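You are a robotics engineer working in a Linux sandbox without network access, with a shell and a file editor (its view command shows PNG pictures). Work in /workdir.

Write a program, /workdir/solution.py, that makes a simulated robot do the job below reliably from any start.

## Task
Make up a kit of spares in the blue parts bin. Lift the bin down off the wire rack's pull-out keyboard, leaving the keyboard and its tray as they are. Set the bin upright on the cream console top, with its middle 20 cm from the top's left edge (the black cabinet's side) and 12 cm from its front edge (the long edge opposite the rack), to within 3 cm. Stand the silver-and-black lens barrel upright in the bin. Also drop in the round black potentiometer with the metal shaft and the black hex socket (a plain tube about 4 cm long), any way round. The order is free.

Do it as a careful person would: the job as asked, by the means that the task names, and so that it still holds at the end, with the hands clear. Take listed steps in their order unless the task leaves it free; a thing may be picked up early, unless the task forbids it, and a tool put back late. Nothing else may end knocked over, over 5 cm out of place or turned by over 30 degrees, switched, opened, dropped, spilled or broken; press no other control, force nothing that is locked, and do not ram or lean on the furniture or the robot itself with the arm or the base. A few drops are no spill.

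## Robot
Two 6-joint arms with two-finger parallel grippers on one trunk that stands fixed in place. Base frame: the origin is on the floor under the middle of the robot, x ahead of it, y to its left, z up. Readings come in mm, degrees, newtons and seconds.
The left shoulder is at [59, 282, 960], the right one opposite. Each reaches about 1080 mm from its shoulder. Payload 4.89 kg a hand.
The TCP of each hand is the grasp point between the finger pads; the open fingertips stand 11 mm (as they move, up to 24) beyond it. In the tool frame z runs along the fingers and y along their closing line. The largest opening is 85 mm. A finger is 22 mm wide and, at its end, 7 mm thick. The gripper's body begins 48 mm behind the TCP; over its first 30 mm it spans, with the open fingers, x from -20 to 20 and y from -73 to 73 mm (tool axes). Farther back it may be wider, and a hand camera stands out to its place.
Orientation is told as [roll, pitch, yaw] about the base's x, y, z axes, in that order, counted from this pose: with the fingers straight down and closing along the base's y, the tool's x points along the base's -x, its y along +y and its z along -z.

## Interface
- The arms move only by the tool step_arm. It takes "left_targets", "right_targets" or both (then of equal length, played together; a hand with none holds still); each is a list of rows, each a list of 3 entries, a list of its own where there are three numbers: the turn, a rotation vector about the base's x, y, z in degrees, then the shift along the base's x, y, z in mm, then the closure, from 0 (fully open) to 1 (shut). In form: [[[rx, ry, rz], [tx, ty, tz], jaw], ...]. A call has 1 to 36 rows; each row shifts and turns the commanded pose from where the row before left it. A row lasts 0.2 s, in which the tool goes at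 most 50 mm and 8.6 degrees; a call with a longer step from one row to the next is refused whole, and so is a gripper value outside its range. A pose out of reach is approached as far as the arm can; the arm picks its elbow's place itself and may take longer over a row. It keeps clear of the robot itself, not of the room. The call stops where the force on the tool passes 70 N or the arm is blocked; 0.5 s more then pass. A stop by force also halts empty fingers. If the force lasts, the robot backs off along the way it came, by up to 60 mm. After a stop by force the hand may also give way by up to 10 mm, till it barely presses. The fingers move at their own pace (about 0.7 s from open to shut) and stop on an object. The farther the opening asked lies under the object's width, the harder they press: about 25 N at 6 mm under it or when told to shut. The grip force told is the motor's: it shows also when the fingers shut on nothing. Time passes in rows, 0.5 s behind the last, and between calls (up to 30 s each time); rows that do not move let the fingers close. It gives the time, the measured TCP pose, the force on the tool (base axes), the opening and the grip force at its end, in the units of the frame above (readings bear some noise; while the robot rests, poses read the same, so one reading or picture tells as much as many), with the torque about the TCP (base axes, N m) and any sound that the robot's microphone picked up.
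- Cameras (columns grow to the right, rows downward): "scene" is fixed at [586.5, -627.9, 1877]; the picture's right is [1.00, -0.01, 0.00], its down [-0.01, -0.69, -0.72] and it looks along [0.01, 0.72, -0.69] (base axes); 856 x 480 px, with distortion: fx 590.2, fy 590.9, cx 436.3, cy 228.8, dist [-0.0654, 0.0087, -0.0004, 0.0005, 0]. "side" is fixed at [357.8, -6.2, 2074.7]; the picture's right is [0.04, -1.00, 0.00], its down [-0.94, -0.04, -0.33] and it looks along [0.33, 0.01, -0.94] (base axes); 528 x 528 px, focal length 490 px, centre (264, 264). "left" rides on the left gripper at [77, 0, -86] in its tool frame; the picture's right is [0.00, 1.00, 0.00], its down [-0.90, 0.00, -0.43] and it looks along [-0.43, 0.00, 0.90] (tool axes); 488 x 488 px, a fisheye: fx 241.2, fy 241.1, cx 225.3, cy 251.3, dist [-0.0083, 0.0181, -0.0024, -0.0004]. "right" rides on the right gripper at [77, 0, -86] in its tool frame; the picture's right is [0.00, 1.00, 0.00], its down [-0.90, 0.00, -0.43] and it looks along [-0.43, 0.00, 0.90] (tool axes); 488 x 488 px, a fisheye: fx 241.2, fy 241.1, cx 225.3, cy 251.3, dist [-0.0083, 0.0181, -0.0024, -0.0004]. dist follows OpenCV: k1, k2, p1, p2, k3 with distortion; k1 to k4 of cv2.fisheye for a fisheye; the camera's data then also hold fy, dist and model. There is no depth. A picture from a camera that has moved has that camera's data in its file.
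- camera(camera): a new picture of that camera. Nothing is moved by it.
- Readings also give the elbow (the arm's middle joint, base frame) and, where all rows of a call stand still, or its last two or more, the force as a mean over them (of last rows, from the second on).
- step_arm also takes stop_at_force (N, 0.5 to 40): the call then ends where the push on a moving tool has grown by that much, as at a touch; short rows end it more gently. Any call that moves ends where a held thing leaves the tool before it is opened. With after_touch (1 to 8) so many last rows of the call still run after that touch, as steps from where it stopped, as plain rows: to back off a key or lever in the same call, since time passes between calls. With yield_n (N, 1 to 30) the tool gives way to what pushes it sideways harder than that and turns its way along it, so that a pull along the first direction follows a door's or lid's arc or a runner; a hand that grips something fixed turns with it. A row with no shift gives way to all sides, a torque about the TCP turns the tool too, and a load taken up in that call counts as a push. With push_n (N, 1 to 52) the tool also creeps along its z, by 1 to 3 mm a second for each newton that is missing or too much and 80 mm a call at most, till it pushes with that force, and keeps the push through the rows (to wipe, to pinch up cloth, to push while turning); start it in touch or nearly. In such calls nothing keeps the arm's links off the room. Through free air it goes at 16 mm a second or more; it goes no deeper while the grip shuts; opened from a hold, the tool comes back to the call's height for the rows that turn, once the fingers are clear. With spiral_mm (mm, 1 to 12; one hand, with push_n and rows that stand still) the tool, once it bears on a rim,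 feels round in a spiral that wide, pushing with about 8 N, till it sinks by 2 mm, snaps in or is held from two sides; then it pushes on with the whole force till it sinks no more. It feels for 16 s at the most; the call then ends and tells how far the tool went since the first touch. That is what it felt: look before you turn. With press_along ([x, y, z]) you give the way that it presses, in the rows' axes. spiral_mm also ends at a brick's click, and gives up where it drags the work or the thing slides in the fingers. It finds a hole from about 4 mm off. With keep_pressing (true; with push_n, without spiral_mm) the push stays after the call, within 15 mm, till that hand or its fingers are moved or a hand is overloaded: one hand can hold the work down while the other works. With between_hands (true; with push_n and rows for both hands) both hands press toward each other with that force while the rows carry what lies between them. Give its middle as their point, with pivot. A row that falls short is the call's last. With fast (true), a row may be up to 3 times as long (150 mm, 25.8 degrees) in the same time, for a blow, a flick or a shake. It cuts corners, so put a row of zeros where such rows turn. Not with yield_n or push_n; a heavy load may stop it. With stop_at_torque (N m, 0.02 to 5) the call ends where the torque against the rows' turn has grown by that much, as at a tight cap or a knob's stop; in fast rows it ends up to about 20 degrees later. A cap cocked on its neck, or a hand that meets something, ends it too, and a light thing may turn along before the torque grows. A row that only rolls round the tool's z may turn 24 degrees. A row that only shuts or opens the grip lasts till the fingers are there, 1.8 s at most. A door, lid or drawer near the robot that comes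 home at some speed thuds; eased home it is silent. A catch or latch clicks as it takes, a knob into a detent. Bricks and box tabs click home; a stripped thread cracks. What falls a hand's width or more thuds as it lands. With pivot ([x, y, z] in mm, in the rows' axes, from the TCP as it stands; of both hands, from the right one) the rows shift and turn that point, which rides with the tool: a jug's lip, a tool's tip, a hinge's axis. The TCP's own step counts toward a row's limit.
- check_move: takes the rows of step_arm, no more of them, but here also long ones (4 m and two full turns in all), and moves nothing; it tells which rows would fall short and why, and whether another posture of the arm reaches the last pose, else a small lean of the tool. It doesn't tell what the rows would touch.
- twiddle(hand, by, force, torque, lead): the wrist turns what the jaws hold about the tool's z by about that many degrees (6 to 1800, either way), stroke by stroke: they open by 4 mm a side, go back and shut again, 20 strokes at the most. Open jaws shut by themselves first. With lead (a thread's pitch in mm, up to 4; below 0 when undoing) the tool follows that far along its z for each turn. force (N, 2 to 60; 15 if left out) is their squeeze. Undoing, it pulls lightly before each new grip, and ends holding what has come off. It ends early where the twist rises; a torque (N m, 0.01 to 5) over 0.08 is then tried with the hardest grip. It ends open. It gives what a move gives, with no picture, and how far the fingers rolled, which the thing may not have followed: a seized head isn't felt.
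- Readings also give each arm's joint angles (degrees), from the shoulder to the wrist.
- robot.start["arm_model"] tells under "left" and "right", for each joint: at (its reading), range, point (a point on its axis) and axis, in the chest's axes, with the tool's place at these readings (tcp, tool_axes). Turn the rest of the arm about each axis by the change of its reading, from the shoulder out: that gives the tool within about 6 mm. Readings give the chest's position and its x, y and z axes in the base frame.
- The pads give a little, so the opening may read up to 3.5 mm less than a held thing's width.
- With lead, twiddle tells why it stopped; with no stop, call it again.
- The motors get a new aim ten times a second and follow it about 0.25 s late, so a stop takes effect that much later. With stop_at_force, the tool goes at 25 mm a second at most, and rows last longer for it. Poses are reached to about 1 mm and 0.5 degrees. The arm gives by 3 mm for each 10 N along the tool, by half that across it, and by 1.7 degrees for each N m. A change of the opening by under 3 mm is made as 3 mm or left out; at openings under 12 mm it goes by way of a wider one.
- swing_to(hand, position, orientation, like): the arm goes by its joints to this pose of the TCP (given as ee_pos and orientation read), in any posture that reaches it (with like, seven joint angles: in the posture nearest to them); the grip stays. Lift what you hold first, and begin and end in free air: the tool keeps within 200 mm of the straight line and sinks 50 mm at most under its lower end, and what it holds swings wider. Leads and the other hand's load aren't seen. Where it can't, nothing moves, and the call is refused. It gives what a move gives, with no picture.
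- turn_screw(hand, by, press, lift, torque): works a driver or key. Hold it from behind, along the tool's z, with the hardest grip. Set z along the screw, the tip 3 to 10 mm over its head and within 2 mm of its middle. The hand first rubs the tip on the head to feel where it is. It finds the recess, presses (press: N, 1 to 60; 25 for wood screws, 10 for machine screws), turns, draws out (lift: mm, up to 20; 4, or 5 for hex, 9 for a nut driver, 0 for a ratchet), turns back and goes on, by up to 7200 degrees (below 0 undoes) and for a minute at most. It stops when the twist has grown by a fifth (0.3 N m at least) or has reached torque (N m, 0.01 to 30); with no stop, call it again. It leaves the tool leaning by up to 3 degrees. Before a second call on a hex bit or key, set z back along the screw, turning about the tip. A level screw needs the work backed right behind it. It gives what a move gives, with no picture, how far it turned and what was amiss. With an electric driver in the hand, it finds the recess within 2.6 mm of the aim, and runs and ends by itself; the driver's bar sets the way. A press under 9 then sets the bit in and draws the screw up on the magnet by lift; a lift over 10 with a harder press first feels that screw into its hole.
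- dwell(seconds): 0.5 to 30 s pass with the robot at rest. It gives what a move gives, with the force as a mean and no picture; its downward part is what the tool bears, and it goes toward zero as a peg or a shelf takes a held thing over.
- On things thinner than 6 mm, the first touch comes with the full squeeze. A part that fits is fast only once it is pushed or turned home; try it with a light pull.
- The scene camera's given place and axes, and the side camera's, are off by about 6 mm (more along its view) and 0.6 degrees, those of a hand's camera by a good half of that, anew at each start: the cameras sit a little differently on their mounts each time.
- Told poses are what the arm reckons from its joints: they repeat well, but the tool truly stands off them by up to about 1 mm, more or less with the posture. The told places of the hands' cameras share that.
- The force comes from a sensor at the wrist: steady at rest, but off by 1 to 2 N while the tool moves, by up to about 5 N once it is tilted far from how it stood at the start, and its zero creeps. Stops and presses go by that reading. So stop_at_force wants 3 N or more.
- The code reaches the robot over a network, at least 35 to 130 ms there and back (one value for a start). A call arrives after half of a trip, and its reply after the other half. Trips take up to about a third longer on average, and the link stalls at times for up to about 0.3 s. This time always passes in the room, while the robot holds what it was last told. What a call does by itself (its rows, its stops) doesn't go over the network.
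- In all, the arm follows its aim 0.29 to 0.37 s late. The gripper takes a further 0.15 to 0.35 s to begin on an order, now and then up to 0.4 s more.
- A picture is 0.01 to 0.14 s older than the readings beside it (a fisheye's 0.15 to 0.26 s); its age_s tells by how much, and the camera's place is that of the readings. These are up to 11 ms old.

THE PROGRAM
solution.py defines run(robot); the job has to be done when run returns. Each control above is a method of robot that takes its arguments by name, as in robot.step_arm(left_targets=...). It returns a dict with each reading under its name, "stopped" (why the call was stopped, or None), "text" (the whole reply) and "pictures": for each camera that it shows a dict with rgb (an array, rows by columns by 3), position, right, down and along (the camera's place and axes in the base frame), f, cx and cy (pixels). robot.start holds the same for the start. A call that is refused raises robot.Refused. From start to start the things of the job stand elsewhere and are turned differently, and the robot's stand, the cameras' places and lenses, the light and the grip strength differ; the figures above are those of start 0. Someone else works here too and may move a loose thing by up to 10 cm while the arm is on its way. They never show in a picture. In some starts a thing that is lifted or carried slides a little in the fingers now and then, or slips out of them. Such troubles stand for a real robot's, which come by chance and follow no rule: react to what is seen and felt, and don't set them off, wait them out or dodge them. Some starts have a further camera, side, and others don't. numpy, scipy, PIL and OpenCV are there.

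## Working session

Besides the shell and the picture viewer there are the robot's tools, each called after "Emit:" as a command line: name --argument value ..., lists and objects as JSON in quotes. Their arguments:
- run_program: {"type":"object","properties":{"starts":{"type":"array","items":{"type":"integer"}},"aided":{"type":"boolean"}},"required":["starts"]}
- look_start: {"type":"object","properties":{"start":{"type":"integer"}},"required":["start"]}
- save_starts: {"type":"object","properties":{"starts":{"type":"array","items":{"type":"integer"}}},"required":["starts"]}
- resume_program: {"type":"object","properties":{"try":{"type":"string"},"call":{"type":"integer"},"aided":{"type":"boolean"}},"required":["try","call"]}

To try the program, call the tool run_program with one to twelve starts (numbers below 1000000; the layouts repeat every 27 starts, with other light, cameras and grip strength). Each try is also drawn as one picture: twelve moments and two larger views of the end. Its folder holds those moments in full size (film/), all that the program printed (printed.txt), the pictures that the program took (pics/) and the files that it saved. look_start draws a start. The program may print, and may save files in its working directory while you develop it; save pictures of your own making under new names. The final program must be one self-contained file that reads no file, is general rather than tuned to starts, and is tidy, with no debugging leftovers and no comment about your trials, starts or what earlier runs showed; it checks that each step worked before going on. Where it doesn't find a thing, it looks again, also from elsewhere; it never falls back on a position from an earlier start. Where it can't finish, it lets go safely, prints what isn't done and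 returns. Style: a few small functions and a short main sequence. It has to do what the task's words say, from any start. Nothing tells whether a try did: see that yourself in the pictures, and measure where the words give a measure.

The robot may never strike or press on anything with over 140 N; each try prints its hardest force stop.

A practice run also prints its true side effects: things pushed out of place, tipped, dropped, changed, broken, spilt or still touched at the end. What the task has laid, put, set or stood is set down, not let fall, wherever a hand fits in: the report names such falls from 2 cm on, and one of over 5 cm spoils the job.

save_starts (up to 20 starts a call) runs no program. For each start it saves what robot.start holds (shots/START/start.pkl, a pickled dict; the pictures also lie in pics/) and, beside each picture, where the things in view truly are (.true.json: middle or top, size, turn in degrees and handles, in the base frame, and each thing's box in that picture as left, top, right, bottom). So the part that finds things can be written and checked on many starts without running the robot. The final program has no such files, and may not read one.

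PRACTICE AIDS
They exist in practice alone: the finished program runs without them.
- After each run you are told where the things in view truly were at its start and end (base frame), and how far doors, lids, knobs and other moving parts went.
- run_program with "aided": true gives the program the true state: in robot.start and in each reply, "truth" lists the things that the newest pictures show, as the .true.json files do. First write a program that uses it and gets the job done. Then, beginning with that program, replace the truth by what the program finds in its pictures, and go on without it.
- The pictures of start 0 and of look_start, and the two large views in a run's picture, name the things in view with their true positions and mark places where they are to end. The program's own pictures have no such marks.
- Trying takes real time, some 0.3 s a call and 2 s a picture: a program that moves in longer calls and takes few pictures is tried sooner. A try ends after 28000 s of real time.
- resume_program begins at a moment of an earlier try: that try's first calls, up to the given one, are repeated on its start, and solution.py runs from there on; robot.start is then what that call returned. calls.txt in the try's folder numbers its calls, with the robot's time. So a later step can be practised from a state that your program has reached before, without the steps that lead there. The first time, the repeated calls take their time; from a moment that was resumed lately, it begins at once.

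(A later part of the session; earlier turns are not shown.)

```bash
cd /workdir/dev; cat src/a_geometry.py src/b_vision.py
```

```text
"""Makes up a kit of spares in the blue parts bin.

Lengths are in mm and angles in degrees. Poses are 4x4 matrices in the console's frame: the origin is the top's
front left corner, x runs along the front edge, y toward the rack and z up.
"""
from collections import Counter, namedtuple
from contextlib import suppress
from itertools import islice, product
from operator import itemgetter

import cv2
import numpy as np
from numpy.linalg import inv, norm
from scipy import ndimage, optimize, signal
from scipy.spatial.transform import Rotation

TOP_SIZE, TOP_HEIGHT = (930, 490), 920
BIN_GOAL = np.array([200, 120, 30])
BIN_FLOOR = 4
TALLEST_CLUTTER, VOXEL = 100, 5
MATCH = 0.28  # the score from which a part counts as found
ROUNDS = 20

# Boxes (low corner, high corner) that the arms keep off.
TRAY = np.array([(148, 240, 258), (692, 500, 293)])
KEYBOARD = np.array([(190, 298, 293), (660, 470, 318)])
FURNITURE = np.array([
    TRAY, KEYBOARD,
    [(0, 0, -920), (930, 900, -20)],  # console
    [(0, 485, 0), (930, 1000, 1200)],  # rack
    [(745, 128, 0), (930, 490, 210)],  # wooden box
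    [(925, -150, -920), (1500, 500, 1500)],  # pillar
    [(-1000, 500, -920), (0, 1000, 1200)]])  # cabinet

# Half sizes and corner radius of each thing, about its middle.
SIZES = {'bin': (99.5, 74, 30, 10), 'socket': (7.5, 7.5, 20, 7.5),
         'potentiometer': (11.5, 11.5, 22, 11.5), 'lens': (18.5, 18.5, 23, 18.5)}

# How each part looks: cylinders (from, to, radius, finish) along its z, the black one first.
BLACK, METAL, BROWN, MIRROR = (255, 0, 0, 255), (0, 255, 0, 255), (0, 0, 255, 255), (0, 0, 0, 255)
PARTS = {'socket': [(-20, 20, 7.5, BLACK)],
         'potentiometer': [(-22, 1, 11.5, BLACK), (1, 8, 4.5, METAL), (8, 22, 3, METAL)],
         'lens': [(-13, -3, 16, BLACK), (-23, -13, 16, BROWN), (-3, 23, 18.5, MIRROR)]}
STANDING, LYING = 0, 90
SPOTS_IN_BIN = {'socket': (55, 32), 'potentiometer': (50, -30), 'lens': (-40, 0)}

# Where a hand camera is held to see the top or the keyboard: its place, and the hand's heading and lean.
LOOKOUTS = [((170, 30, 300), 75, 8), ((50, 130, 220), 20, 20), ((290, 20, 220), 85, 15), ((400, 110, 210), 110, 15),
            ((480, 0, 220), 90, 15), ((560, 90, 210), 90, 18), ((670, 60, 220), 100, 18)]
OTHER_LOOKOUTS = [((x, y, 200), 80, lean) for x, (y, lean) in product((150, 330, 620), ((-70, 25), (120, 30)))]
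KEYBOARD_LOOKOUTS = [((350, 190, 490), 70, 42), ((270, 230, 490), 45, 44), ((480, 190, 490), 105, 42)]

Hold = namedtuple('Hold', 'cost pose opening least most')  # the hand's pose on a thing, and the widths it may close to


class Trouble(Exception):
    """A step that can't go on as planned."""


# ---------------------------------------------------------------- geometry

def pose(position=(0, 0, 0), **turns):
    """The pose at a position, turned about its own axes in the order given."""
    matrix = np.eye(4)
    matrix[:3, 3] = position
    if turns:
        matrix[:3, :3] = Rotation.from_euler(''.join(turns).upper(), list(turns.values()), degrees=True).as_matrix()
    return matrix


FINGERS_DOWN, BACK, HOVER = pose(y=180), pose((0, 0, -75)), pose((0, 0, 78))


def hand_pose(position, heading, lean=0, roll=0):
    """Fingers down and leaning toward the heading, with the camera behind them."""
    return pose(position, z=heading, y=-lean, x=roll) @ FINGERS_DOWN


def apply(poses, points):
    shift = poses[:3, 3] if poses.ndim == 2 else poses[..., None, :3, 3]
    return np.asarray(points) @ np.swapaxes(poses[..., :3, :3], -1, -2) + shift


def difference(start, goal):
    return Rotation.from_matrix(goal[:3, :3] @ start[:3, :3].T).as_rotvec(degrees=True), goal[:3, 3] - start[:3, 3]


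def distance(start, goal):
    return norm(goal[:3, 3] - start[:3, 3])


def between(start, goal, step):
    """Poses on the straight way to the goal, at most a step apart; a degree counts as 6 mm."""
    turn, shift = difference(start, goal)
    shares = np.linspace(0, 1, int(max(norm(shift), 6 * norm(turn)) / step) + 2)[1:, None]
    poses = np.tile(start, (len(shares), 1, 1))
    poses[:, :3, :3] = Rotation.from_rotvec(shares * turn, degrees=True).as_matrix() @ start[:3, :3]
    poses[:, :3, 3] += shares * shift
    return poses


def bearing(vector):
    return np.degrees(np.arctan2(vector[1], vector[0]))


def unit(vectors):
    return vectors / norm(vectors, axis=-1, keepdims=True)


def ramp(values, zero, one):
    return np.clip((values - zero) / (one - zero), 0, 1)


def grid(xs, ys):
    return np.stack(np.broadcast_arrays(xs[None], ys[:, None], 0.0), -1)


def circle(count):
    angles = (np.arange(count) + 0.5) * 2 * np.pi / count
    return np.c_[np.cos(angles), np.sin(angles)]


def box_distance(beyond):
    """Signed distance from a box, given how far a point lies beyond its faces along each axis."""
    return norm(np.maximum(beyond, 0), axis=-1) + np.minimum(beyond.max(-1), 0)


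def outside(name, place, points):
    """How far points lie outside a thing's sides, and beyond its ends."""
    *half, corner = SIZES[name]
    beyond = np.abs(apply(inv(place), points)) - half
    return box_distance(beyond[..., :2] + corner) - corner, beyond[..., 2]


def in_bin(bin_place, point):
    return bin_place is not None and max(outside('bin', bin_place, point)) < 0


def bin_ring(height, inset=0):
    *half, _, corner = SIZES['bin']
    return np.c_[np.sign(circle(16)) * np.subtract(half, corner + inset) + corner * circle(16), np.full(16, height)]


def resting(name, spot, heading, tip, floor=0):
    """The pose of a part that stands or lies at a spot."""
    return pose((*spot, floor + SIZES[name][2 if tip == STANDING else 0]), z=heading, y=tip)


def posture(place):
    return STANDING if place[2, 2] > 0.7 else LYING


def hand_balls(opening):
    """Balls (x, y, z, radius) that fill the fingers, gripper, camera and wrist, in the tool's frame."""
    half = opening / 2
    tip = min(24, np.sqrt(57 ** 2 - (half - 5) ** 2) - 32)
    finger = [(x, half + 3.5, tip - back, 4) for x in (-7, 0, 7) for back in (4, 11, 18)]
    finger += [(x, half + out, tip - back, r) for x in (-5, 5) for out, back, r in ((7, 28, 7), (8, 38, 8), (15, 50, 13))]
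    finger += [(0, half / 2 + 36, tip / 2 - 60, 17), (0, 55, -72, 19)]
    body = [(0, 0, -back, r) for back, r in ((85, 38), (115, 42), (145, 42), (175, 42), (205, 45), (235, 45), (262, 45))]
    body += [(-38, 0, -70, 20), (-38, 0, -100, 20), (55, 0, -108, 12), (84, 0, -97, 20)]
    return np.vstack([finger, np.multiply(finger, (1, -1, 1, 1)), body])


def thing_balls(name, place=np.eye(4)):
    """Balls that fill a thing."""
    *half, radius = SIZES[name]
    centres = product(*(np.linspace(radius - h, h - radius, int((h - radius) / 10 + 1.9)) for h in half))
    return np.insert(apply(place, list(centres)), 3, radius, axis=1)


# ---------------------------------------------------------------- pictures

class View:
    """A picture with its camera's geometry; for a hand camera also the tool's pose and the balls in the way."""

    def __init__(self, picture, from_base, tool=None, balls=()):
        self.rgb, self.eye, self.tool, self.balls = picture['rgb'], apply(from_base, picture['position']), tool, balls
        self.axes = np.array([picture[k] for k in ('right', 'down', 'along')]) @ from_base[:3, :3].T
        self.focal = np.array([picture['f'], picture.get('fy', picture['f'])])
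        self.centre = np.array([picture['cx'], picture['cy']])
        self.fisheye, self.dist = picture.get('model') == 'fisheye', np.array(picture.get('dist', [0] * 5), float)

    def pixels(self, points):
        x, y, z = np.moveaxis((points - self.eye) @ self.axes.T, -1, 0)
        off = np.hypot(x, y) + 1e-9
        angle = np.arctan2(off, z)
        radius = angle if self.fisheye else np.tan(np.minimum(angle, 1.1))
        radius = radius * np.polyval([*self.dist[3 if self.fisheye else 1::-1], 1], radius ** 2)
        return self.centre + self.focal * np.stack([x, y], -1) * (radius / off)[..., None]

    def rays(self, pixels):
        undistort = cv2.fisheye.undistortPoints if self.fisheye else cv2.undistortPoints
        flat = undistort(((pixels - self.centre) / self.focal)[:, None], np.eye(3), self.dist)[:, 0]
        return unit(np.c_[flat, np.ones(len(flat))] @ self.axes)

    def colours(self, points):
        return cv2.remap(self.rgb, self.pixels(points).astype(np.float32), None, cv2.INTER_LINEAR)

    def shows(self, points):
        pixels, rays = self.pixels(points), unit(points - self.eye)
        shown = (norm(pixels - self.centre, axis=-1) < 260) & ((pixels > 2) & (pixels < len(self.rgb) - 3)).all(-1)
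        for centre, radius in zip(apply(self.tool, self.balls[:, :3]) - self.eye, self.balls[:, 3]):
            if norm(centre) > radius + 20:
                shown &= rays @ centre < np.sqrt(centre @ centre - (radius + 1) ** 2)
        return shown


def tones(rgb):
    """Brightness, and by how much blue or the warm colours prevail."""
    red, green, blue = np.moveaxis(np.float32(rgb), -1, 0)
    warm = np.maximum(red, green)
    return np.maximum(warm, blue), blue - warm


def blueness(rgb):
    value, cool = tones(rgb)
    return cool / (value + 40)


def morph(image, operation, size):
    return cv2.morphologyEx(np.float32(image), operation, np.ones((size, size)))


def descend(misfit, guess, size):
    simplex = guess + size * np.vstack([np.zeros(len(guess)), np.eye(len(guess))])
    return optimize.minimize(misfit, guess, method='Nelder-Mead', options=dict(initial_simplex=simplex, xatol=0.2, fatol=1))


def fit_edges(contrast, edges, across, place, gaps):
    """Score and pose, near the origin, at which pairs of points across edges have the most contrast."""
    def misfit(values):
        return -np.mean([contrast(*(apply(place(values), edges + side * across) for side in (g, -g))) for g in (gap, gap / 2, gap / 4)])

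    values = np.zeros(3)
    for gap in gaps:
        values = descend(misfit, values, gap).x
    return -misfit(values), place(values)


def mount_error(view):
    """How far a hand camera sits off its told place, in the tool's frame, from where it sees the open fingertips."""
    def contrast(*sides):
        outer, inner = (tones(view.colours(apply(view.tool, side)))[0] + 20 for side in sides)
        return np.clip(np.log(outer / inner), -0.6, 0.6)

    lines = [[(11, 43.5, 8), (11, 48.5, 8), (0.7, 0, 0.7)], [(9, 42.5, 8), (-9, 42.5, 8), (0, -1, 0)],
             [(-11, 42.5, 6), (-11, 42.5, -8), (0, -1, 0)], [(11, 49.5, 7), (11, 49.5, 2), (0, 1, 0)]]
    first, last, outward = np.vstack([lines, np.multiply(lines, (1, -1, 1))]).transpose(1, 0, 2)
    score, fingers = fit_edges(contrast, np.linspace(first, last, 8), outward, pose, (8, 4, 1.5))
    return -fingers[:3, 3] * (score > 0.15)


# ---------------------------------------------------------------- finding the console top

def cream_edge(view, inner, outer):
    """How much each pair of points looks like the cream top beside something darker or redder."""
    (red, light, blue), (red_out, light_out, _) = (np.moveaxis(np.log(view.colours(p) + np.float32(8)), -1, 0) for p in (inner, outer))
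    cream = (light > 4.75) & (np.abs(red - light - 0.03) < 0.13) & (np.abs(blue - light + 0.09) < 0.14) & (light_out > 2.2)
    return cream * ramp(light - light_out + 2 * (np.maximum(red_out - light_out, -0.03) - red + light), 0, 0.35)


def search_top(pictures):
    """Score and base pose of the best front left corner of a cream top anywhere ahead of the robot."""
    middle, span = pose((500, 0, TOP_HEIGHT)), 8 * np.arange(-150, 151)
    views, ground = [View(p, inv(middle)) for p in pictures], grid(span, span)
    edges = [np.float32(sum(cream_edge(v, ground + way, ground - way) for v in views))
             for way in (apply(pose(z=heading), (0, 10, 0)) for heading in range(0, 360, 15))]
    corners = []
    for heading in np.arange(0, 360, 1.5):
        spots = np.float32(apply(pose(z=heading), ground)[..., :2] / 8 + 150)
        front, back, left, right = (cv2.remap(edges[(round(heading / 15) + turn) % 24], spots, None, cv2.INTER_LINEAR) for turn in (0, 12, 18, 6))
        score = cv2.blur(front - back, (100, 1), anchor=(0, 0)) + 0.7 * cv2.blur(left - right, (1, 40), anchor=(0, 0))
        score -= 0.3 * cv2.blur(front, (15, 1), anchor=(14, 0)) + 0.3 * cv2.blur(left, (1, 15), anchor=(0, 14))
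        corners.append((score.max(), middle @ pose(z=heading) @ pose(ground.reshape(-1, 3)[score.argmax()])))
    return max(corners, key=itemgetter(0))


def fit_top(view):
    """Score and pose of the top's corner that fits its front and left edges in a close view."""
    edges = np.linspace(0.02, 1, 60)[:, None] * np.array([[(700, 0, 0)], [(0, 330, 0)]])
    return fit_edges(lambda inner, outer: cream_edge(view, inner, outer), edges, np.array([[(0, 1, 0)], [(1, 0, 0)]]),
                     lambda values: pose((*values[:2], 0), z=values[2] / 8), (24, 12, 4))


# ---------------------------------------------------------------- finding the bin

class BlueOutline:
    """The largest blue patch of a view, as how far it extends in 36 directions."""

    def __init__(self, view):
        mask = np.uint8(blueness(cv2.GaussianBlur(view.rgb, (0, 0), 0.8)) > 0.18)
        outline = max(cv2.findContours(mask, cv2.RETR_EXTERNAL, cv2.CHAIN_APPROX_NONE)[0], key=cv2.contourArea, default=None)
        self.eye, self.area = view.eye, 0 if outline is None else cv2.contourArea(outline)
        if self.area:
            rays = view.rays(np.float64(outline[:, 0]))
            self.middle = unit(rays.min(0) + rays.max(0))
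            across = unit(np.cross(self.middle, view.axes[1]))
            self.ways = circle(36) @ [across, np.cross(self.middle, across)]
            self.extents = self.angles(rays).max(0) + 0.5 / view.focal[0]
            self.whole = view.shows(view.eye + rays[self.angles(rays).argmax(0)] + 0.03 * self.ways)

    def angles(self, rays):
        return np.arctan2(rays @ self.ways.T, (rays @ self.middle)[:, None])

    def misses(self, points):
        """By how many pixels points overhang the patch; where the patch is cut off, they may."""
        over = 300 * (self.angles(points - self.eye).max(0) - self.extents)
        return np.where(self.whole, over, np.minimum(over, 0))


def fit_bin(views, guess=None):
    """The bin's pose from its blue outline, or None."""
    outlines = sorted((o for o in map(BlueOutline, views) if o.area > 5000), key=lambda o: -o.whole.sum())
    if not outlines or outlines[0].whole.sum() < 12:
        return None
    shell, best = np.vstack([bin_ring(-26), bin_ring(30)]), outlines[0]

    def place(values):
        return pose(values[:3], z=values[3], x=values[4], y=values[5])

    def misses(values):
        return np.concatenate([o.misses(apply(place(values), shell)) for o in outlines] + [values[4:] * (0.1, 0.3)])

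    middle = best.eye + best.middle * 95 / np.tan(best.extents.mean())
    starts = [(*middle, h, 0, 0) for h in (-45, 0, 45, 90)] if guess is None else [(*guess[:3, 3], bearing(guess[:, 0]), 0, 0)]
    fit = min((optimize.least_squares(misses, start, loss='soft_l1') for start in starts), key=lambda fit: fit.cost)
    fit = optimize.least_squares(misses, fit.x, loss='cauchy')
    return place(fit.x) if np.percentile(np.abs(fit.fun), 75) < 4 else None


# ---------------------------------------------------------------- finding the parts

class Plan:
    """A view laid flat on the top, a pixel to the mm: where it shows the bare top, and spots that may be parts."""

    def __init__(self, view):
        ground, self.eye = grid(*map(np.arange, TOP_SIZE)), view.eye
        rgb, shown = cv2.GaussianBlur(view.colours(ground), (0, 0), 1), view.shows(ground)
        (value, cool), blue = tones(rgb), blueness(rgb) > 0.22
        bright = np.percentile(value[shown & ~blue], 85)
        cream = morph(np.maximum(value, 0.8 * bright * blue), cv2.MORPH_CLOSE, 71)
        plain = shown & ~blue & (cool > -0.32 * cream) & (cream > 0.45 * bright)
        self.bare = morph(plain & (value > 0.71 * cream), cv2.MORPH_OPEN, 7)
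        _, _, stats, middles = cv2.connectedComponentsWithStats(np.uint8(morph(plain & (value < 0.52 * cream), cv2.MORPH_OPEN, 5)))
        self.spots = [middle + (self.eye[:2] - middle) * 10 / self.eye[2] for area, middle in zip(stats[:, 4], middles)
                      if 80 < area < 2000 and 5 < min(middle) and middle[1] < 410 and norm(middle - self.eye[:2]) < 330]

    def passes(self, points):
        """Whether the lines of sight through points end on the bare top."""
        ends = self.eye[:2] + (points[..., :2] - self.eye[:2]) * self.eye[2] / (self.eye[2] - points[..., 2:])
        return cv2.remap(self.bare, np.float32(ends), None, cv2.INTER_NEAREST) > 0


def fit_standing_lens(views, low, high, bin_place):
    """Score and pose of the lens standing between two corners. Its sides mirror the top, so it is found by its round rim."""
    level, span = grid(*map(np.arange, low, high)) + (0, 0, 44), np.arange(-19, 20)
    offsets = span + 1j * span[:, None]
    ring = (np.abs(np.abs(offsets) - 16) < 3) * np.exp(-2j * np.angle(offsets))
    edges, weights = 0, 0
    for view in views:
        down, across = np.gradient(cv2.GaussianBlur(np.log(view.colours(level)[..., 1] + np.float32(20)), (0, 0), 1))
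        weight = view.shows(level) * np.minimum(1, 230 / norm(level - view.eye, axis=-1)) ** 3
        edges, weights = edges + weight * (across + 1j * down) ** 2 / (across ** 2 + down ** 2 + 4e-4), weights + weight
    scores = signal.fftconvolve(edges / (weights + 0.4), ring, 'same').real / np.abs(ring).sum()
    rim = level.reshape(-1, 3)[scores.argmax()]
    return scores.max(), resting('lens', rim[:2], 0, STANDING, BIN_FLOOR * in_bin(bin_place, rim))


class Closeup:
    """What a view shows around a spot, a pixel to the mm, as gains for drawing each finish there."""

    def __init__(self, view, spot, bin_place):
        middle, span = np.array([*spot, 15]), np.arange(-48, 48)
        self.eye, self.range, ahead = view.eye, norm(middle - view.eye), unit(middle - view.eye)
        across = unit(np.cross(ahead, view.axes[1]))
        self.axes = np.array([across, np.cross(ahead, across), ahead])
        points = middle + grid(span, span) @ self.axes
        rgb, shown = cv2.GaussianBlur(view.colours(points), (0, 0), 0.7), np.float32(view.shows(points))
        value, cool = tones(rgb)
        if in_bin(bin_place, middle):
            shown *= self.paint(np.zeros_like(shown), apply(bin_place, bin_ring(30, inset=3)), 1)
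        elif bin_place is not None and bin_place[2, 3] < TALLEST_CLUTTER:
            shown = self.paint(shown, apply(bin_place, np.vstack([bin_ring(-30), bin_ring(30, inset=-2)])), 0)
        self.weight = min(1, 230 / self.range) ** 3 * (shown[36:60, 36:60].mean() > 0.5 and self.range < 400)
        if not self.weight:
            return
        light = np.percentile(value[shown > 0], 70)
        if in_bin(bin_place, middle):
            odd = stray = ramp(cool / max(np.median(cool[shown > 0]), 10), 0.75, 0.45)
            black, gaudy = odd * ramp(value / light, 0.95, 0.7), 0 * odd
        else:
            shade = value / cv2.blur(morph(np.minimum(value, light), cv2.MORPH_CLOSE, 35) + 1, (9, 9))
            gaudy = np.maximum(ramp(-cool / light, 0.28, 0.4), ramp(blueness(rgb), 0.2, 0.28))
            black = ramp(shade, 0.7, 0.52) * (1 - gaudy)
            odd = ramp(cv2.blur(morph(value, cv2.MORPH_GRADIENT, 3), (3, 3)) / light, 0.05, 0.13)
            stray = np.max([ramp(shade, 0.8, 0.6), ramp(value / light, 0.55, 0.4), gaudy], axis=0)
        brown = np.interp((rgb[..., 0] + 10.0) / (rgb[..., 1] + 10.0), (1.13, 1.25, 1.55, 1.8), (0, 1, 1, 0))
        finishes = np.dstack([black, odd * (1 - gaudy) * (1 - 0.5 * black), brown, shown])
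        self.stakes, self.stray = shown[..., None] * (1, 1, 1, 0), stray * shown
        self.gains = self.stakes * (2 * finishes - 1)

    def paint(self, canvas, points, colour):
        local = (points - self.eye) @ self.axes.T
        outline = cv2.convexHull(np.int32(16 * (48 + local[:, :2] * self.range / np.maximum(local[:, 2:], 20))))
        return cv2.fillConvexPoly(canvas, outline, colour, cv2.LINE_AA, 4)

    def match(self, cylinders, finishes):
        """What drawing these cylinders gains, less for what sticks out around them, and the most it could gain."""
        canvas = np.zeros(self.gains.shape, np.uint8)
        for index in np.argsort(-norm(cylinders.mean(1) - self.eye, axis=1)):
            self.paint(canvas, cylinders[index], finishes[index])
        fringe = morph(canvas[..., 3], cv2.MORPH_DILATE, 13) - morph(canvas[..., 3], cv2.MORPH_DILATE, 3)
        gain, stake = np.vdot(canvas, self.gains) - np.vdot(fringe, self.stray), np.vdot(canvas, self.stakes)
        return np.array([max(gain, gain / 5), stake]) * self.weight / 255


def fit_part(name, tip, views, spot, bin_place):
    """Score (up to 1) and pose of a standing or lying part whose black end is near a spot."""
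    closeups = [closeup for closeup in (Closeup(view, spot, bin_place) for view in views) if closeup.weight]
    cylinders = np.array([[(*point, end) for end in ends for point in radius * circle(12)] for *ends, radius, _ in PARTS[name]])
    finishes, floor = [finish for *_, finish in PARTS[name]], BIN_FLOOR * in_bin(bin_place, (*spot, 15))

    def place(values):
        return resting(name, values[:2] - black_end(name, pose(z=4 * values[2], y=tip)), 4 * values[2], tip, floor)

    def misfit(values):
        placed = apply(place(values), cylinders)
        gain, stake = sum((closeup.match(placed, finishes) for closeup in closeups), np.array([0, 200]))
        return -gain / stake

    for size, nudges in ((4, (-12, 0, 12) if name == 'lens' else (0,)), (2, (0,))):
        guesses = np.add((*spot, 0), list(product(nudges, nudges, range(0, 90, 5 if tip == LYING else 90))))
        fit = descend(misfit, min(guesses, key=misfit), size)
        spot = fit.x[:2]
        if fit.fun > -0.1:
            break
    return -fit.fun * (1.1 if tip == STANDING else 1), place(fit.x)  # standing, it has no heading to fit with


def black_end(name, place):
    return apply(place, (0, 0, sum(PARTS[name][0][:2]) / 2))[:2]


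def find_parts(views, spots, bin_place):
    """The parts' poses. Each spot is tried as each part in each posture, and the best matches win."""
    spots = [spot for i, spot in enumerate(spots) if all(norm(spot - other) > 7 for other in spots[:i])]
    score, lens = fit_standing_lens(views, (-20, -20), (760, 430), bin_place)
    found = {'lens': lens} if score > MATCH else {}
    kinds = [(name, tip) for name in PARTS.keys() - found.keys() for tip in (LYING, STANDING) if (name, tip) != ('lens', STANDING)]
    fits = [(*fit_part(name, tip, views, spot, bin_place), name) for name, tip in kinds for spot in spots]
    for score, place, name in sorted(fits, key=itemgetter(0), reverse=True):
        apart = all(norm(black_end(name, place) - black_end(*other)) > 16 for other in found.items())
        if score > MATCH and name not in found and apart:
            found[name] = place
    return found


def find_again(name, view, known, bin_place):
    """The pose of a thing near its known one, from one close view, or None."""
    if name == 'bin':
        return fit_bin([view], known)
    if name == 'lens' and posture(known) == STANDING:
        score, place = fit_standing_lens([view], known[:2, 3] - 40, known[:2, 3] + 40, bin_place)
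    else:
        score, place = fit_part(name, posture(known), [view], black_end(name, known), bin_place)
    return place if score > 0.2 else None


def clutter_heights(plans):
    """For each cell of the top, the lowest height at which some line of sight passes it and meets the bare top."""
    cells = grid(*(np.arange(0, size, VOXEL) for size in TOP_SIZE))
    heights = np.full(cells.shape[:2], TALLEST_CLUTTER)
    for plan, z in product(plans, range(0, TALLEST_CLUTTER, VOXEL)):
        heights[plan.passes(cells + (0, 0, z)) & (heights > z)] = z
    return cells, heights
```

```bash
cd /workdir/dev; cat src/c_robot.py
```

```text
# ---------------------------------------------------------------- the robot in its workplace

class Cell:
    """The robot, and what it has seen of the things around it."""

    def __init__(self, robot):
        self.robot, self.reply, self.from_base = robot, robot.start, np.eye(4)
        self.arms = [Arm(self, 'right'), Arm(self, 'left')]
        self.places, self.handled, self.grasps = {}, None, []
        self.map_clutter([])

    def map_clutter(self, plans):
        cells, heights = clutter_heights(plans)
        for name, place in self.places.items():
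            heights[np.maximum(*outside(name, place, cells + (0, 0, min(place[2, 3], 60)))) < 12] = 0
        free = heights.T[..., None] <= np.arange(0, TALLEST_CLUTTER + 1, VOXEL)
        self.clutter = ndimage.distance_transform_edt(free, VOXEL)

    def clearance(self, poses, balls):
        """For each pose, how far the balls that it carries keep off everything but the handled thing."""
        points = apply(np.asarray(poses), balls[:, :3])
        beyond = np.maximum(FURNITURE[:, 0] - points[..., None, :], points[..., None, :] - FURNITURE[:, 1])
        nearest = np.clip(points, 0, (*TOP_SIZE, TALLEST_CLUTTER))
        clutter = ndimage.map_coordinates(self.clutter, np.moveaxis(nearest / VOXEL, -1, 0), order=1, mode='nearest')
        gaps = [box_distance(beyond).min(-1) - 8, np.hypot(clutter, norm(points - nearest, axis=-1))]
        for name in self.places.keys() - {self.handled}:
            side, end = outside(name, self.places[name], points)
            gaps.append(box_distance(np.stack([np.abs(side) - 2 if name == 'bin' else side, end], -1)))
        return (np.min(gaps, axis=0) - balls[:, 3]).min(-1)

    def hazard(self, points):
        """How badly a fall from these points would end, from 0 to 1: wedged beside something tall, or off the top."""
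        spots = np.moveaxis(points[..., :2], -1, 0)
        room = ndimage.map_coordinates(self.clutter[..., 50 // VOXEL], spots / VOXEL, order=1)
        return ramp(np.minimum(room, spots.min(0) / 2), 40, 10)

    def picture(self, camera):
        return self.robot.camera(camera=camera)['pictures'][camera]


class Arm:
    """One arm: what it reaches, and how it gets there."""

    def __init__(self, cell, side):
        self.cell, self.side, self.opening, self.parked = cell, side, 85, False
        self.load, self.mount_error = np.zeros((0, 4)), np.zeros(3)
        model, self.chest = cell.robot.start['arm_model'][side], pose(cell.robot.start['chest position'])
        self.zero, self.limits, self.points, self.axes = (np.delete(np.float64(model[k]), 2, 0) for k in ('at', 'range', 'point', 'axis'))
        self.limits += (8, -8)
        self.limits[[2, 4, 5]] = (14, 150), (20, 160), (-145, 145)  # off a straight elbow, a straight wrist and a half roll
        self.tool = pose(model['tcp'])
        self.tool[:3, :3] = Rotation.from_matrix(np.transpose(model['tool_axes'])).as_matrix()

    def read(self, name):
        return self.cell.reply[f'{self.side}_{name}']

    @property
    def pose(self):
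        roll, pitch, yaw = self.read('orientation')
        return self.cell.from_base @ pose(self.read('ee_pos'), z=yaw, y=pitch, x=roll) @ FINGERS_DOWN

    @property
    def holding(self):
        return self.opening == 0 and self.read('gripper_width') > 1.2

    def heading(self, point):
        return bearing(point - apply(self.cell.from_base @ self.chest, self.points[0]))

    def twist(self, hand):
        """How far the hand's camera is turned from facing away from the shoulder."""
        return abs((bearing(hand[:, 1]) - 90 - self.heading(hand[:3, 3]) + 180) % 360 - 180)

    def forward(self, joints):
        link, points, axes = self.cell.from_base @ self.chest, [], []
        turns = Rotation.from_rotvec(self.axes * (joints - self.zero)[:, None], degrees=True).as_matrix()
        for turn, point, axis in zip(turns, self.points, self.axes):
            points.append(apply(link, point))
            axes.append(link[:3, :3] @ axis)
            link = link @ np.vstack([np.c_[turn, point - turn @ point], (0, 0, 0, 1)])
        return link @ self.tool, np.array(points), np.array(axes)

    def solve(self, goal, joints):
        for _ in range(25):
            tool, points, axes = self.forward(joints)
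            turn, shift = difference(tool, goal)
            error = np.r_[shift, 300 * np.radians(turn)]
            if np.abs(error).max() < 1:
                return joints, points
            jacobian = np.c_[np.cross(axes, tool[:3, 3] - points), 300 * axes].T
            change = np.degrees(np.linalg.solve(jacobian.T @ jacobian + 50 * np.eye(6), jacobian.T @ error))
            joints = np.clip(joints + change / max(1, np.abs(change).max() / 30), *self.limits.T)
        return None, None

    def reaches(self, poses, joints=np.array([0, 10, 80, 90, 90, 0])):
        """Whether the arm gets to these poses in turn, with its links clear of the room."""
        for goal in poses:
            joints, points = self.solve(goal, joints)
            if joints is None:
                return False
            links = np.linspace(points[1:4], points[2:5], 8).reshape(-1, 3)
            if self.cell.clearance(np.eye(4), np.insert(links, 3, 60, axis=1)) < 2:
                return False
        return True

    def route(self, goal, margin):
        """The corners of a short way that keeps a margin off the room, or None. A load is kept low and in the open."""
        start, balls = self.pose, np.vstack([hand_balls(self.opening), self.load])
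        ends = [(end[:3, 3], self.cell.clearance(end, balls)) for end in (start, goal)]

        def clear(first, last):
            poses = between(first, last, 15)
            need = np.min([room - 3 + norm(poses[:, :3, 3] - end, axis=1) / 8 for end, room in ends], axis=0)
            return (self.cell.clearance(poses, balls) >= np.minimum(need, margin)).all()

        def effort(option):
            leave, arrive, detour = option
            points = np.array([start, leave, arrive, goal])[:, :3, 3]
            lengths = norm(np.diff(points, axis=0), axis=1)
            risk = self.holding and points[:, 2].sum() + 5 * lengths @ self.cell.hazard(np.linspace(points[:-1], points[1:], 16)).mean(0)
            return lengths.sum() + 200 * detour + risk

        def options():
            asides = [pose(aside) for aside in product((0, -90, 90, 170), (0, -50, -120, -250, 60), (0, 50, 120, 220))]
            steps = ([step for step in (end @ BACK, *(aside @ end for aside in asides)) if clear(end, step)] for end in (start, goal))
            for leave, arrive, detour in sorted(product(*steps, (False, True)), key=effort):
                middle = (leave[:3, 3] + arrive[:3, 3]) / 2
                inner = [leave, hand_pose(middle, self.heading(middle), 20), arrive] if detour else [leave, arrive]
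                if all(map(clear, inner, inner[1:])):
                    yield [*inner, goal]

        for corners in islice(options(), 100):
            way = [between(first, last, 40) for first, last in zip([start, *corners], corners)]
            if self.reaches(np.vstack(way), np.delete(self.read('joint angles'), 2)):
                return corners
        return None

    def send(self, rows, **options):
        self.cell.reply = self.cell.robot.step_arm(**{f'{self.side}_targets': rows}, **options)
        return self.cell.reply['stopped']

    def move(self, goal, step=20, **options):
        """Goes straight to the goal, and tells whether it got there."""
        to_base = inv(self.cell.from_base)
        turn, shift = difference(to_base @ self.pose, to_base @ goal)
        count = int(max(norm(shift), 6 * norm(turn)) / step) + 1
        rows = [[(turn / count).tolist(), (shift / count).tolist(), 1 - self.opening / 85]] * count
        if max(norm(shift), 3 * norm(turn)) > 1.5:
            for first in range(0, count, 36):
                if self.send(rows[first:first + 36], **options):
                    break
        return distance(self.pose, goal) < 5

    def grip(self, opening):
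        if opening != self.opening:
            self.opening = opening
            self.send([[[0, 0, 0], [0, 0, 0], 1 - opening / 85]])
        return self.read('gripper_width')

    def follow(self, goals):
        """Goes to the first of the goals that there is a clear way to."""
        reachable = islice((goal for goal in goals if self.reaches([goal])), 3)
        corners = next(filter(None, (self.route(goal, margin) for margin, goal in product((16, 6, 1), reachable))), None)
        if not corners:
            raise Trouble(f'the {self.side} arm has no clear way')
        if not all(self.move(corner, 16 if self.holding else 40) for corner in corners):
            raise Trouble(f'the {self.side} arm stopped short: {self.cell.reply["stopped"]}')

    def park(self):
        if not self.parked:
            self.follow(self.cell.from_base @ hand_pose((x, 480 if self.side == 'left' else -480, 1380), 0) for x in (380, 440))
            self.parked = True

    def travel(self, goals):
        """As follow, with the other arm out of the way."""
        next(arm for arm in self.cell.arms if arm is not self).park()
        self.parked = False
        self.follow(goals)

    def view(self):
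        balls = np.vstack([hand_balls(self.read('gripper_width')), self.load])
        view = View(self.cell.picture(self.side), self.cell.from_base, self.pose, balls)
        if self.opening == 85 and not self.mount_error.any():
            self.mount_error = mount_error(view)
        view.eye += view.tool[:3, :3] @ self.mount_error
        return view
```

```bash
cd /workdir/dev; cat src/d_job.py; cat src/tail.py
```

```text
# ---------------------------------------------------------------- looking

def look(cell, lookouts, arms):
    """Views from the lookouts, or from near them, each by the first of the arms that reaches it."""
    views = []
    for eye, heading, lean in lookouts:
        poses = [hand_pose(np.add(eye, aside), heading + turn, lean + more) @ pose((-77, 0, 86))
                 for aside in ((0, 0, 0), (0, -30, 10), (0, -70, 30)) for turn in (0, -20, 20) for more in (0, 12, -12)]
        poses = np.array(poses)[cell.clearance(poses, hand_balls(85)) > 15]
        for arm in arms:
            if any(arm.reaches([p]) for p in poses):
                arm.travel(poses)
                arm.grip(85)
                views.append(arm.view())
                break
    return views


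def find_console(cell):
    """Sets the console's frame: roughly from all cameras, then closely by each hand from above its corner."""
    for turn in (0, 30, -60):
        for arm in cell.arms:
            arm.move(arm.pose @ pose(z=turn))
        score, top = search_top([cell.picture(camera) for camera in ('scene', 'left', 'right')])
        if score > 1.5:
            cell.from_base, fits = inv(top), []
            for arm in reversed(cell.arms):
                with suppress(Trouble):
                    fits += map(fit_top, look(cell, LOOKOUTS[:1], [arm]))
            for score, corner in reversed(fits):
                if score > 0.35:
                    cell.from_base = inv(top @ corner)
                    return True
            cell.from_base = np.eye(4)
    return False


def find_bin(cell, views):
    """The bin's pose, on the top if the views show it there, else on the keyboard."""
    place = fit_bin(views)
    if place is not None and place[2, 3] < TALLEST_CLUTTER:
        return {'bin': place}
    for lookout in KEYBOARD_LOOKOUTS:
        place = fit_bin(look(cell, [lookout], cell.arms))
        if place is not None:
            return {'bin': place}
    return {}


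def survey(cell):
    """Finds the bin and the parts anew, from further lookouts if need be, and maps the clutter around them."""
    views, plans, seen = [], [], {}
    for lookouts in (LOOKOUTS, OTHER_LOOKOUTS):
        views += look(cell, lookouts, cell.arms)
        plans += map(Plan, views[len(plans):])
        seen = {'bin': seen['bin']} if 'bin' in seen else find_bin(cell, views)
        spots = [black_end(name, cell.places[name]) for name in PARTS if name in cell.places]
        seen.update(find_parts(views, spots + [spot for plan in plans for spot in plan.spots], seen.get('bin')))
        if len(seen) == len(SIZES):
            break
    cell.places.update(seen)
    cell.map_clutter(plans)
    return seen


def track(cell, arm, name, confirmed):
    """A shift halfway to where a thing shows in a new picture. Only one whose place is confirmed may be hidden in it."""
    known = cell.places[name]
    seen = find_again(name, arm.view(), known, cell.places.get('bin'))
    if seen is None and confirmed:
        return np.eye(4)
    if seen is None or distance(seen, known) > 12:
        raise Trouble(f'the {name} is not where it was')
    return pose((seen[:3, 3] - known[:3, 3]) / 2)


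# ---------------------------------------------------------------- planning

def bin_holds(place):
    """Ways to pinch a wall of the bin."""
    x, y, z, _ = SIZES['bin']
    for (side, end), flip, lean in product(((0, -1), (0, 1), (-1, 0), (1, 0)), (0, 180), range(-35, 36, 5)):
        hand = hand_pose((side * (x - 1), end * (y - 1), z - 14), 90 * side + flip, lean)
        yield Hold(abs(lean) / 5 + 4 * abs(side), hand, 36, 1.2, 7)


def part_holds(name, place):
    """Ways to take a part across its width or, if it lies, from end to end."""
    width, length = 2 * SIZES[name][0], 2 * SIZES[name][2]
    middle, body = place[:3, 3], (*black_end(name, place), place[2, 3])
    if posture(place) == STANDING:
        ways = [(0, middle, heading, 0, width) for heading in range(0, 360, 15)]
    else:
        axis, slants = bearing(place[:, 2]), (0,) if name == 'lens' else (0, -12, 12, -24, 24)
        ways = [(abs(skew) / 4 + abs(roll) / 4, middle if name == 'lens' else body, axis + flip + skew, roll / 2, width)
                for flip, skew, roll in product((0, 180), slants, slants)]
        ways += [(7 + abs(skew) / 2, middle, axis + flip + skew, 0, length) for flip, skew in product((90, 270), slants[:3])]
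    for (cost, point, heading, roll, span), lean, tight in product(ways, range(-54, 43, 6), (False, True)):
        opening, hand = span + (10 if tight else 20), hand_pose(point, heading, lean, roll)
        balls = hand_balls(opening)
        lowest = (apply(hand, balls[:, :3])[:, 2] - balls[:, 3]).min()
        floor = place[2, 3] - SIZES[name][2 if posture(place) == STANDING else 0]
        tips = floor + (max(2.5, length - 31) if posture(place) == STANDING and name != 'potentiometer' else 2.5)
        hand = hand @ pose((0, 0, (tips - lowest) / hand[2, 2]))
        yield Hold(cost + (lean / 12) ** 2 + 15 * tight, inv(place) @ hand, opening, span - 5, span + 2)


def hand_room(cell, hand, hold):
    """The hand's clearance as it comes, closes and goes along its fingers, for each pose."""
    stages = [(hand, hold.most)] + [(hand @ pose((0, 0, -back)), hold.opening) for back in (0, 25, 50, 75)]
    return np.min([cell.clearance(poses, hand_balls(opening)) for poses, opening in stages], axis=0)


def beside_bin(cell, name):
    return 0 < outside('bin', cell.places['bin'], cell.places[name][:3, 3])[0] < 50


def ranked_grasps(cell, name):
    """Cost, arm and hold of the grasps that fit and are in reach, best first. One that was tried before costs more."""
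    place, least_room, grasps = cell.places[name], 1 if beside_bin(cell, name) else -4, []
    for hold in bin_holds(place) if name == 'bin' else part_holds(name, place):
        hand = place @ hold.pose
        room = hand_room(cell, hand, hold)
        repeats = sum(distance(hand, old) < 30 and norm(difference(hand, old)[0]) < 20 for old in cell.grasps)
        grasps += [(hold.cost + 4 * repeats - 2 * min(room, 10) + arm.twist(hand) / 20 + 3 * arm.parked, arm, hold)
                   for arm in cell.arms if room > least_room]
    for cost, arm, hold in sorted(grasps, key=itemgetter(0))[:300]:
        if arm.reaches([place @ hold.pose, place @ hold.pose @ BACK]):
            yield cost, arm, hold


def plans(cell, name, goals):
    """Cost, arm, hold and best goal for each grasp that leads to one. Goals come as (cost, pose)."""
    costs, ends = map(np.array, zip(*goals))
    costs = costs - 2 * np.minimum(cell.clearance(ends, thing_balls(name)), 10)
    for cost, arm, hold in ranked_grasps(cell, name):
        hands = ends @ hold.pose
        room = hand_room(cell, hands, hold)
        totals = cost + costs - 2 * np.minimum(room, 10) + [arm.twist(hand) / 30 for hand in hands]
        for index in np.argsort(totals)[:20]:
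            if room[index] > 0 and arm.reaches([hands[index], hands[index] @ BACK, HOVER @ hands[index]]):
                yield totals[index], arm, hold, ends[index]
                break


# ---------------------------------------------------------------- handling

def pick(cell, arm, name, hold):
    """Takes a thing, after a last look at it, and lifts it clear."""
    cell.handled, grasp = None, cell.places[name] @ hold.pose
    found_twice = any(distance(grasp, old) < 30 for old in cell.grasps)
    cell.grasps.append(grasp)
    arm.travel([grasp @ BACK])
    arm.grip(hold.opening)
    cell.handled, grasp = name, track(cell, arm, name, found_twice) @ grasp
    arm.move(grasp @ BACK)
    if not (arm.move(grasp, stop_at_force=5) and hold.least < arm.grip(0) < hold.most):
        arm.grip(hold.opening)
        arm.move(grasp @ BACK)
        raise Trouble(f'the {name} was missed')
    arm.load = thing_balls(name, inv(hold.pose))
    for back in (0, 75 if name == 'bin' else 20):
        if not (arm.move(pose((0, 0, 8)) @ grasp @ pose((0, 0, -back)), stop_at_force=20) and arm.holding):
            raise Trouble(f'the {name} did not come up')


def lower(arm, height):
    """Lowers what is held until it rests, or the hand is down to a height."""
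    arm.move(pose((0, 0, height - arm.pose[2, 3])) @ arm.pose, 4, stop_at_force=7)


def release(arm):
    arm.grip(max(arm.read('gripper_width') + 18, 30))
    arm.load = arm.load[:0]
    arm.move(arm.pose @ BACK)


def move_thing(cell, name, goals):
    """Sets a thing down at the best of the goals, and tells whether there was a way to."""
    cell.handled = name
    options = list(islice(plans(cell, name, goals), 8))
    if not options:
        cell.handled = None
        return False
    _, arm, hold, goal = min(options, key=itemgetter(0))
    pick(cell, arm, name, hold)
    end = goal @ hold.pose
    arm.travel([HOVER @ end])
    if arm.holding:
        lower(arm, end[2, 3] - 15)
    if not arm.holding or distance(arm.pose, end) > 30:
        raise Trouble(f'the {name} did not get to its place')
    release(arm)
    cell.places[name], cell.handled = goal, None
    return True


def let_go(cell):
    """After a failed step: what is still held is set down where it came from, or else where it is."""
    for arm in cell.arms:
        if arm.holding:
            with suppress(Trouble):
                arm.travel(pose((0, 0, height)) @ cell.grasps[-1] for height in (25, 80))
            lower(arm, 0)
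            release(arm)
        arm.load = arm.load[:0]
    cell.handled = None


# ---------------------------------------------------------------- the job

def bin_goals(xs, ys):
    return [(np.hypot(x, y), pose(BIN_GOAL + (x, y, 0), z=turn)) for x, y, turn in product(xs, ys, (0, 180))]


def set_aside(cell, name):
    """Moves a part to the open top beside the bin's place; if it lies, with its own top end to the front right."""
    tip = posture(cell.places[name])
    return move_thing(cell, name, [(np.hypot(x - 400, y - 100) / 20 + max(abs(turn), 20) / 10, resting(name, (x, y), turn - 50, tip))
                                   for x, y, turn in product(range(360, 640, 40), range(60, 240, 40), range(-180, 180, 20))])


def place_bin(cell):
    """Sets the bin on its place, or first moves a part that lies there aside."""
    for name in PARTS.keys() & cell.places.keys():
        middle = cell.places[name][:3, 3]
        if outside('bin', pose(BIN_GOAL), middle)[0] < SIZES[name][0] - 5 and not in_bin(cell.places['bin'], middle):
            return set_aside(cell, name)
    return move_thing(cell, 'bin', bin_goals(range(-12, 13, 4), range(-12, 13, 4)))


def free_from_bin(cell, name):
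    """If the bin hems a part in, moves it away and the part aside."""
    middle = cell.places[name][:3, 3]
    goals = [(cost / 10 - min(outside('bin', end, middle)[0], 70), end) for cost, end in bin_goals(range(-80, 81, 40), (-35, 0, 35))]
    return beside_bin(cell, name) and move_thing(cell, 'bin', goals) and set_aside(cell, name)


def stow(cell, name):
    """Sets a part in the bin, apart from the others and the lens stood up; or else first where it is better to take."""
    level = pose(cell.places['bin'][:3, 3], z=(bearing(cell.places['bin'][:, 0]) + 90) % 180 - 90)
    tip = STANDING if name == 'lens' else posture(cell.places[name])
    goals = [(norm(np.subtract(spot, SPOTS_IN_BIN[name])) / 8, resting(name, apply(level, (*spot, 0))[:2], heading, tip, BIN_FLOOR))
             for *spot, heading in product(range(-60, 61, 20), range(-30, 31, 30), range(0, 360, 20))]
    return move_thing(cell, name, goals) or set_aside(cell, name) or free_from_bin(cell, name)


def unfinished(places):
    """The things that were not seen where and as they are to end."""
    bin_place = places.get('bin')
    done = {name for name in PARTS.keys() & places.keys()
            if in_bin(bin_place, places[name][:3, 3]) and (name != 'lens' or posture(places[name]) == STANDING)}
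    if bin_place is not None and distance(bin_place, pose(BIN_GOAL)) < 22 and bin_place[2, 2] > 0.99:
        done.add('bin')
    return [name for name in SIZES if name not in done]


def next_job(seen, tries):
    """The thing to handle next, or None: the bin first, and a part that keeps failing after the others."""
    todo = unfinished(seen)
    doable = [name for name in (['bin'] if 'bin' in todo else todo) if name in seen and tries[name] < 6]
    return min(doable, key=lambda name: tries[name] // 3, default=None)


def make_kit(cell):
    """Surveys and handles one thing in turn, so that each step is checked and, if need be, done again."""
    seen, tries = {}, Counter()
    for _ in range(ROUNDS):
        try:
            seen = survey(cell)
            name = next_job(seen, tries)
            if name is None:
                break
            tries[name] += 1
            seen.pop(name)
            if not (place_bin(cell) if name == 'bin' else stow(cell, name)):
                raise Trouble(f'there is no clear way to take the {name}')
        except Trouble as trouble:
            print(f'Looking again: {trouble}.')
            let_go(cell)
    return unfinished(seen)


def run(robot):
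    cell = Cell(robot)
    if not find_console(cell):
        print('Nothing is done: the console top was not found.')
        return
    todo = make_kit(cell)
    for arm in cell.arms:
        with suppress(Trouble):
            arm.park()
    print(f'Not seen in place: the {", the ".join(todo)}.' if todo else 'The kit is made up.')


# ======== development logging
import pickle as _pk, time as _tm, builtins as _bi, traceback as _tb
np.set_printoptions(precision=1, suppress=True, linewidth=200)
_out = None
_L = []
_T = {}
_S = dict(tag='', cell=None, t0=0)
_N = {'socket': 'hex socket', 'potentiometer': 'ten turn potentiometer', 'lens': 'focus lens', 'bin': 'parts bin'}
def log(*a):
    c = _S['cell']; _bi.print(f"{c.reply.get('time', 0):5.0f}" if c else '', *a, file=_out, flush=True)
def print(*a):
    log('PRINT', *a); _bi.print(*a)
def _true(c, n):
    t = _T.get(_N[n])
    if t is None: return None
    return apply(c.from_base, t['centre'] if n != 'bin' else np.add(t['top'], (0, 0, 26)))
_seen = {}
def _picture(self, name):
    r = self.robot.camera(camera=name); _T.update({t['name']: t for t in r.get('truth', [])})
    for n in _N:
        if _N[n] in _T:
            p = np.array(_T[_N[n]].get('centre') or _T[_N[n]]['top'])
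            if n == self.handled and _S['tag'] != 'track_' + n or _S.get('last') == n and n in [k for k in _N if _N[k] in [t['name'] for t in r.get('truth', [])]]: _S['last'] = None; _seen[n] = p
            if n in _seen and norm(p - _seen[n]) > 5: log('   TRUTH moved', n, _true(self, n), 'by', round(norm(p - _seen[n])))
            _seen[n] = p
    tr = _T.get('keyboard tray', {}).get('now')
    if tr and tr != _S.get('tr', 200): log('   TRAY', tr); _S['tr'] = tr
    pic = dict(r['pictures'][name])
    _L.append(dict(cam=name, tag=_S['tag'], pic=pic, truth=dict(_T), now=r.get('truth', []), from_base=self.from_base, places=dict(self.places),
                   load=next((a.load for a in self.arms if a.side == name), None), state={k: v for k, v in self.reply.items() if k not in ('pictures', 'truth')}))
    return r['pictures'][name]
Cell.picture = _picture
def _wrap(name, before=None, after=None, owner=None):
    f = getattr(owner, name) if owner else globals()[name]
    def g(*a, **k):
        if before: before(*a, **k)
        r = f(*a, **k)
        if after: after(r, *a, **k)
        return r
    setattr(owner, name, g) if owner else globals().__setitem__(name, g)
def _tag(t): _S['tag'] = t
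def _after_survey(r, c):
    o = []
    for n in SIZES:
        t = _true(c, n); p = r.get(n)
        o.append(f'{n[:3]} ' + ('NONE' if p is None else f'{p[:3, 3].round()}{"" if n == "bin" else "SL"[posture(p) > 0]}' + (f' e{norm(p[:3, 3] - t):.0f}' if t is not None else '')))
    log('survey', _S['n'], *o, *(f'{k}:{v}' for k, v in _S.pop('sc', {}).items()), f'cpu {_tm.process_time() - _S["t0"]:.0f}')
def _before_survey(c): _S['n'] = _S.get('n', 0) + 1; _tag(f'survey{_S["n"]}')
def _after_console(r, c):
    if 'console top' in _T:
        t = _T['console top']; e = c.from_base @ pose(t['top'], z=t['yaw']) @ pose((-300, -170, 0)); log('console err', e[:2, 3], round(bearing(e[:, 0]), 2), 'yaw', t['yaw'])
_plans = plans
def plans(c, n, goals):
    o = list(islice(_plans(c, n, goals), 8))
    if not o: log('plan', n, 'NONE'); return o
    _, arm, hold, goal = min(o, key=itemgetter(0)); g = c.places[n] @ hold.pose
    log('plan', n, arm.side, f'cost {hold.cost:.1f} op {hold.opening} head {bearing(g[:, 1]) - 90:.0f} z', g[:3, 2].round(2).tolist(), f'room {hand_room(c, g, hold):.0f} goal', goal[:3, 3].round(), f'room {hand_room(c, goal @ hold.pose, hold):.0f} cpu {_tm.process_time() - _S["t0"]:.0f}')
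    return o
def _after_send(r, a, rows, **k):
    rep = a.cell.reply; snd = [l for l in rep['text'].split('\n') if 'sound' in l or 'hear' in l]
    if (r and 'as much as was asked' not in r) or snd or (r and a.opening): log('   stop', a.side, a.pose[:3, 3].round(), 'w', a.read('gripper_width'), 'F', a.read('contact_force'), '' if r and 'as much as was asked' in r else str(r)[:160], snd or '')
_wrap('survey', _before_survey, _after_survey)
_wrap('find_console', lambda c: (_S.update(cell=c), _tag('console')), _after_console)
_wrap('search_top', after=lambda r, p: log('top score', round(float(r[0]), 2)))
_wrap('fit_top', after=lambda r, p: log('top fit', round(float(r[0]), 2), r[1][:2, 3]))
_wrap('find_bin', lambda c, v: _tag('keys'), lambda r, c, v: _tag(f'survey{_S["n"]}'))
_wrap('track', lambda c, a, n, f: _tag('track_' + n), lambda r, c, a, n, f: log('   track', n, r[:3, 3], 'err', '' if _true(c, n) is None else (r @ c.places[n])[:3, 3] - _true(c, n)))
_wrap('lower', lambda a, d: _S.update(last=a.cell.handled), lambda r, a, d: log('   lowered to', round(a.pose[2, 3] - d - 15, 1), 'w', a.read('gripper_width')))
_wrap('send', after=_after_send, owner=Arm)
_wrap('grip', after=lambda r, a, o: log('   shut w', r, 'at', a.pose[:3, 3].round(), 'F', a.read('contact_force')) if o == 0 else None, owner=Arm)
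_wrap('fit_part', after=lambda r, n, tip, v, *a: log('   score', round(r[0], 2)) if len(v) == 1 else _S.setdefault('sc', {}).__setitem__(n[:3] + str(tip), max(round(float(r[0]), 2), _S.get('sc', {}).get(n[:3] + str(tip), 0))))
_wrap('fit_standing_lens', after=lambda r, v, *a: log('   score', round(r[0], 2)) if len(v) == 1 else _S.setdefault('sc', {}).__setitem__('ring', round(float(r[0]), 2)))
_wrap('mount_error', after=lambda r, v: log('   mount', r))
def _after_route(r, a, goal, margin):
    if r and a.holding: log('   way', margin, *(c[:3, 3].round().astype(int).tolist() for c in [a.pose, *r]))
_wrap('route', after=_after_route, owner=Arm)
_CHAOS = 0
_send = Arm.send
def _chaos_send(a, rows, **k):
    n = a.cell.handled
    if _CHAOS and a.holding and len(a.load) and not k and n != 'bin' and len(rows) > 1 and _S.setdefault('drops', Counter())[n] < _CHAOS:
        rng = _S.setdefault('rng', np.random.default_rng(int(abs(sum(a.cell.robot.start['right_ee_pos']) * 10 + a.cell.robot.start['pictures']['scene']['position'][0] * 100))))
        if rng.random() < 0.75:
            _S['drops'][n] += 1; i = int(len(rows) * rng.random() ** 2 * 0.7); rows = [list(r) for r in rows[:i + 1]]; _send(a, rows)
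            for _ in range(60 if n == 'lens' and _S['drops'][n] == 1 else 0):
                h = rng.uniform(0, 360); g = pose(a.pose[:3, 3], z=h, y=42) @ pose(z=-h) @ pose(-a.pose[:3, 3]) @ a.pose; w = between(a.pose, g, 20)
                if a.cell.clearance(w, np.vstack([hand_balls(55), a.load])).min() > 3 and a.reaches(w, np.delete(a.read('joint angles'), 2)): a.move(g, 30); break
            _send(a, [[[0, 0, 0], [0, 0, 0], 1 - (a.read('gripper_width') + 15) / 85]]); log('   CHAOS drop', n, a.pose[:3, 3].round()); _S['last'] = n
            _send(a, [[[0, 0, 0], [0, 0, 0], 1]])
            return 'chaos'
    return _send(a, rows, **k)
Arm.send = _chaos_send
_run = run
def run(robot):
    global _out
    _out = open('out.txt', 'w'); _T.update({t['name']: t for t in robot.start.get('truth', [])}); _S['t0'] = _tm.process_time()
    try: _run(robot)
    except Exception: log(_tb.format_exc()); raise
    finally:
        for l in _L: l['pic']['png'] = cv2.imencode('.png', l['pic'].pop('rgb'))[1]
        _pk.dump(_L, open('log.pkl', 'wb'))
```

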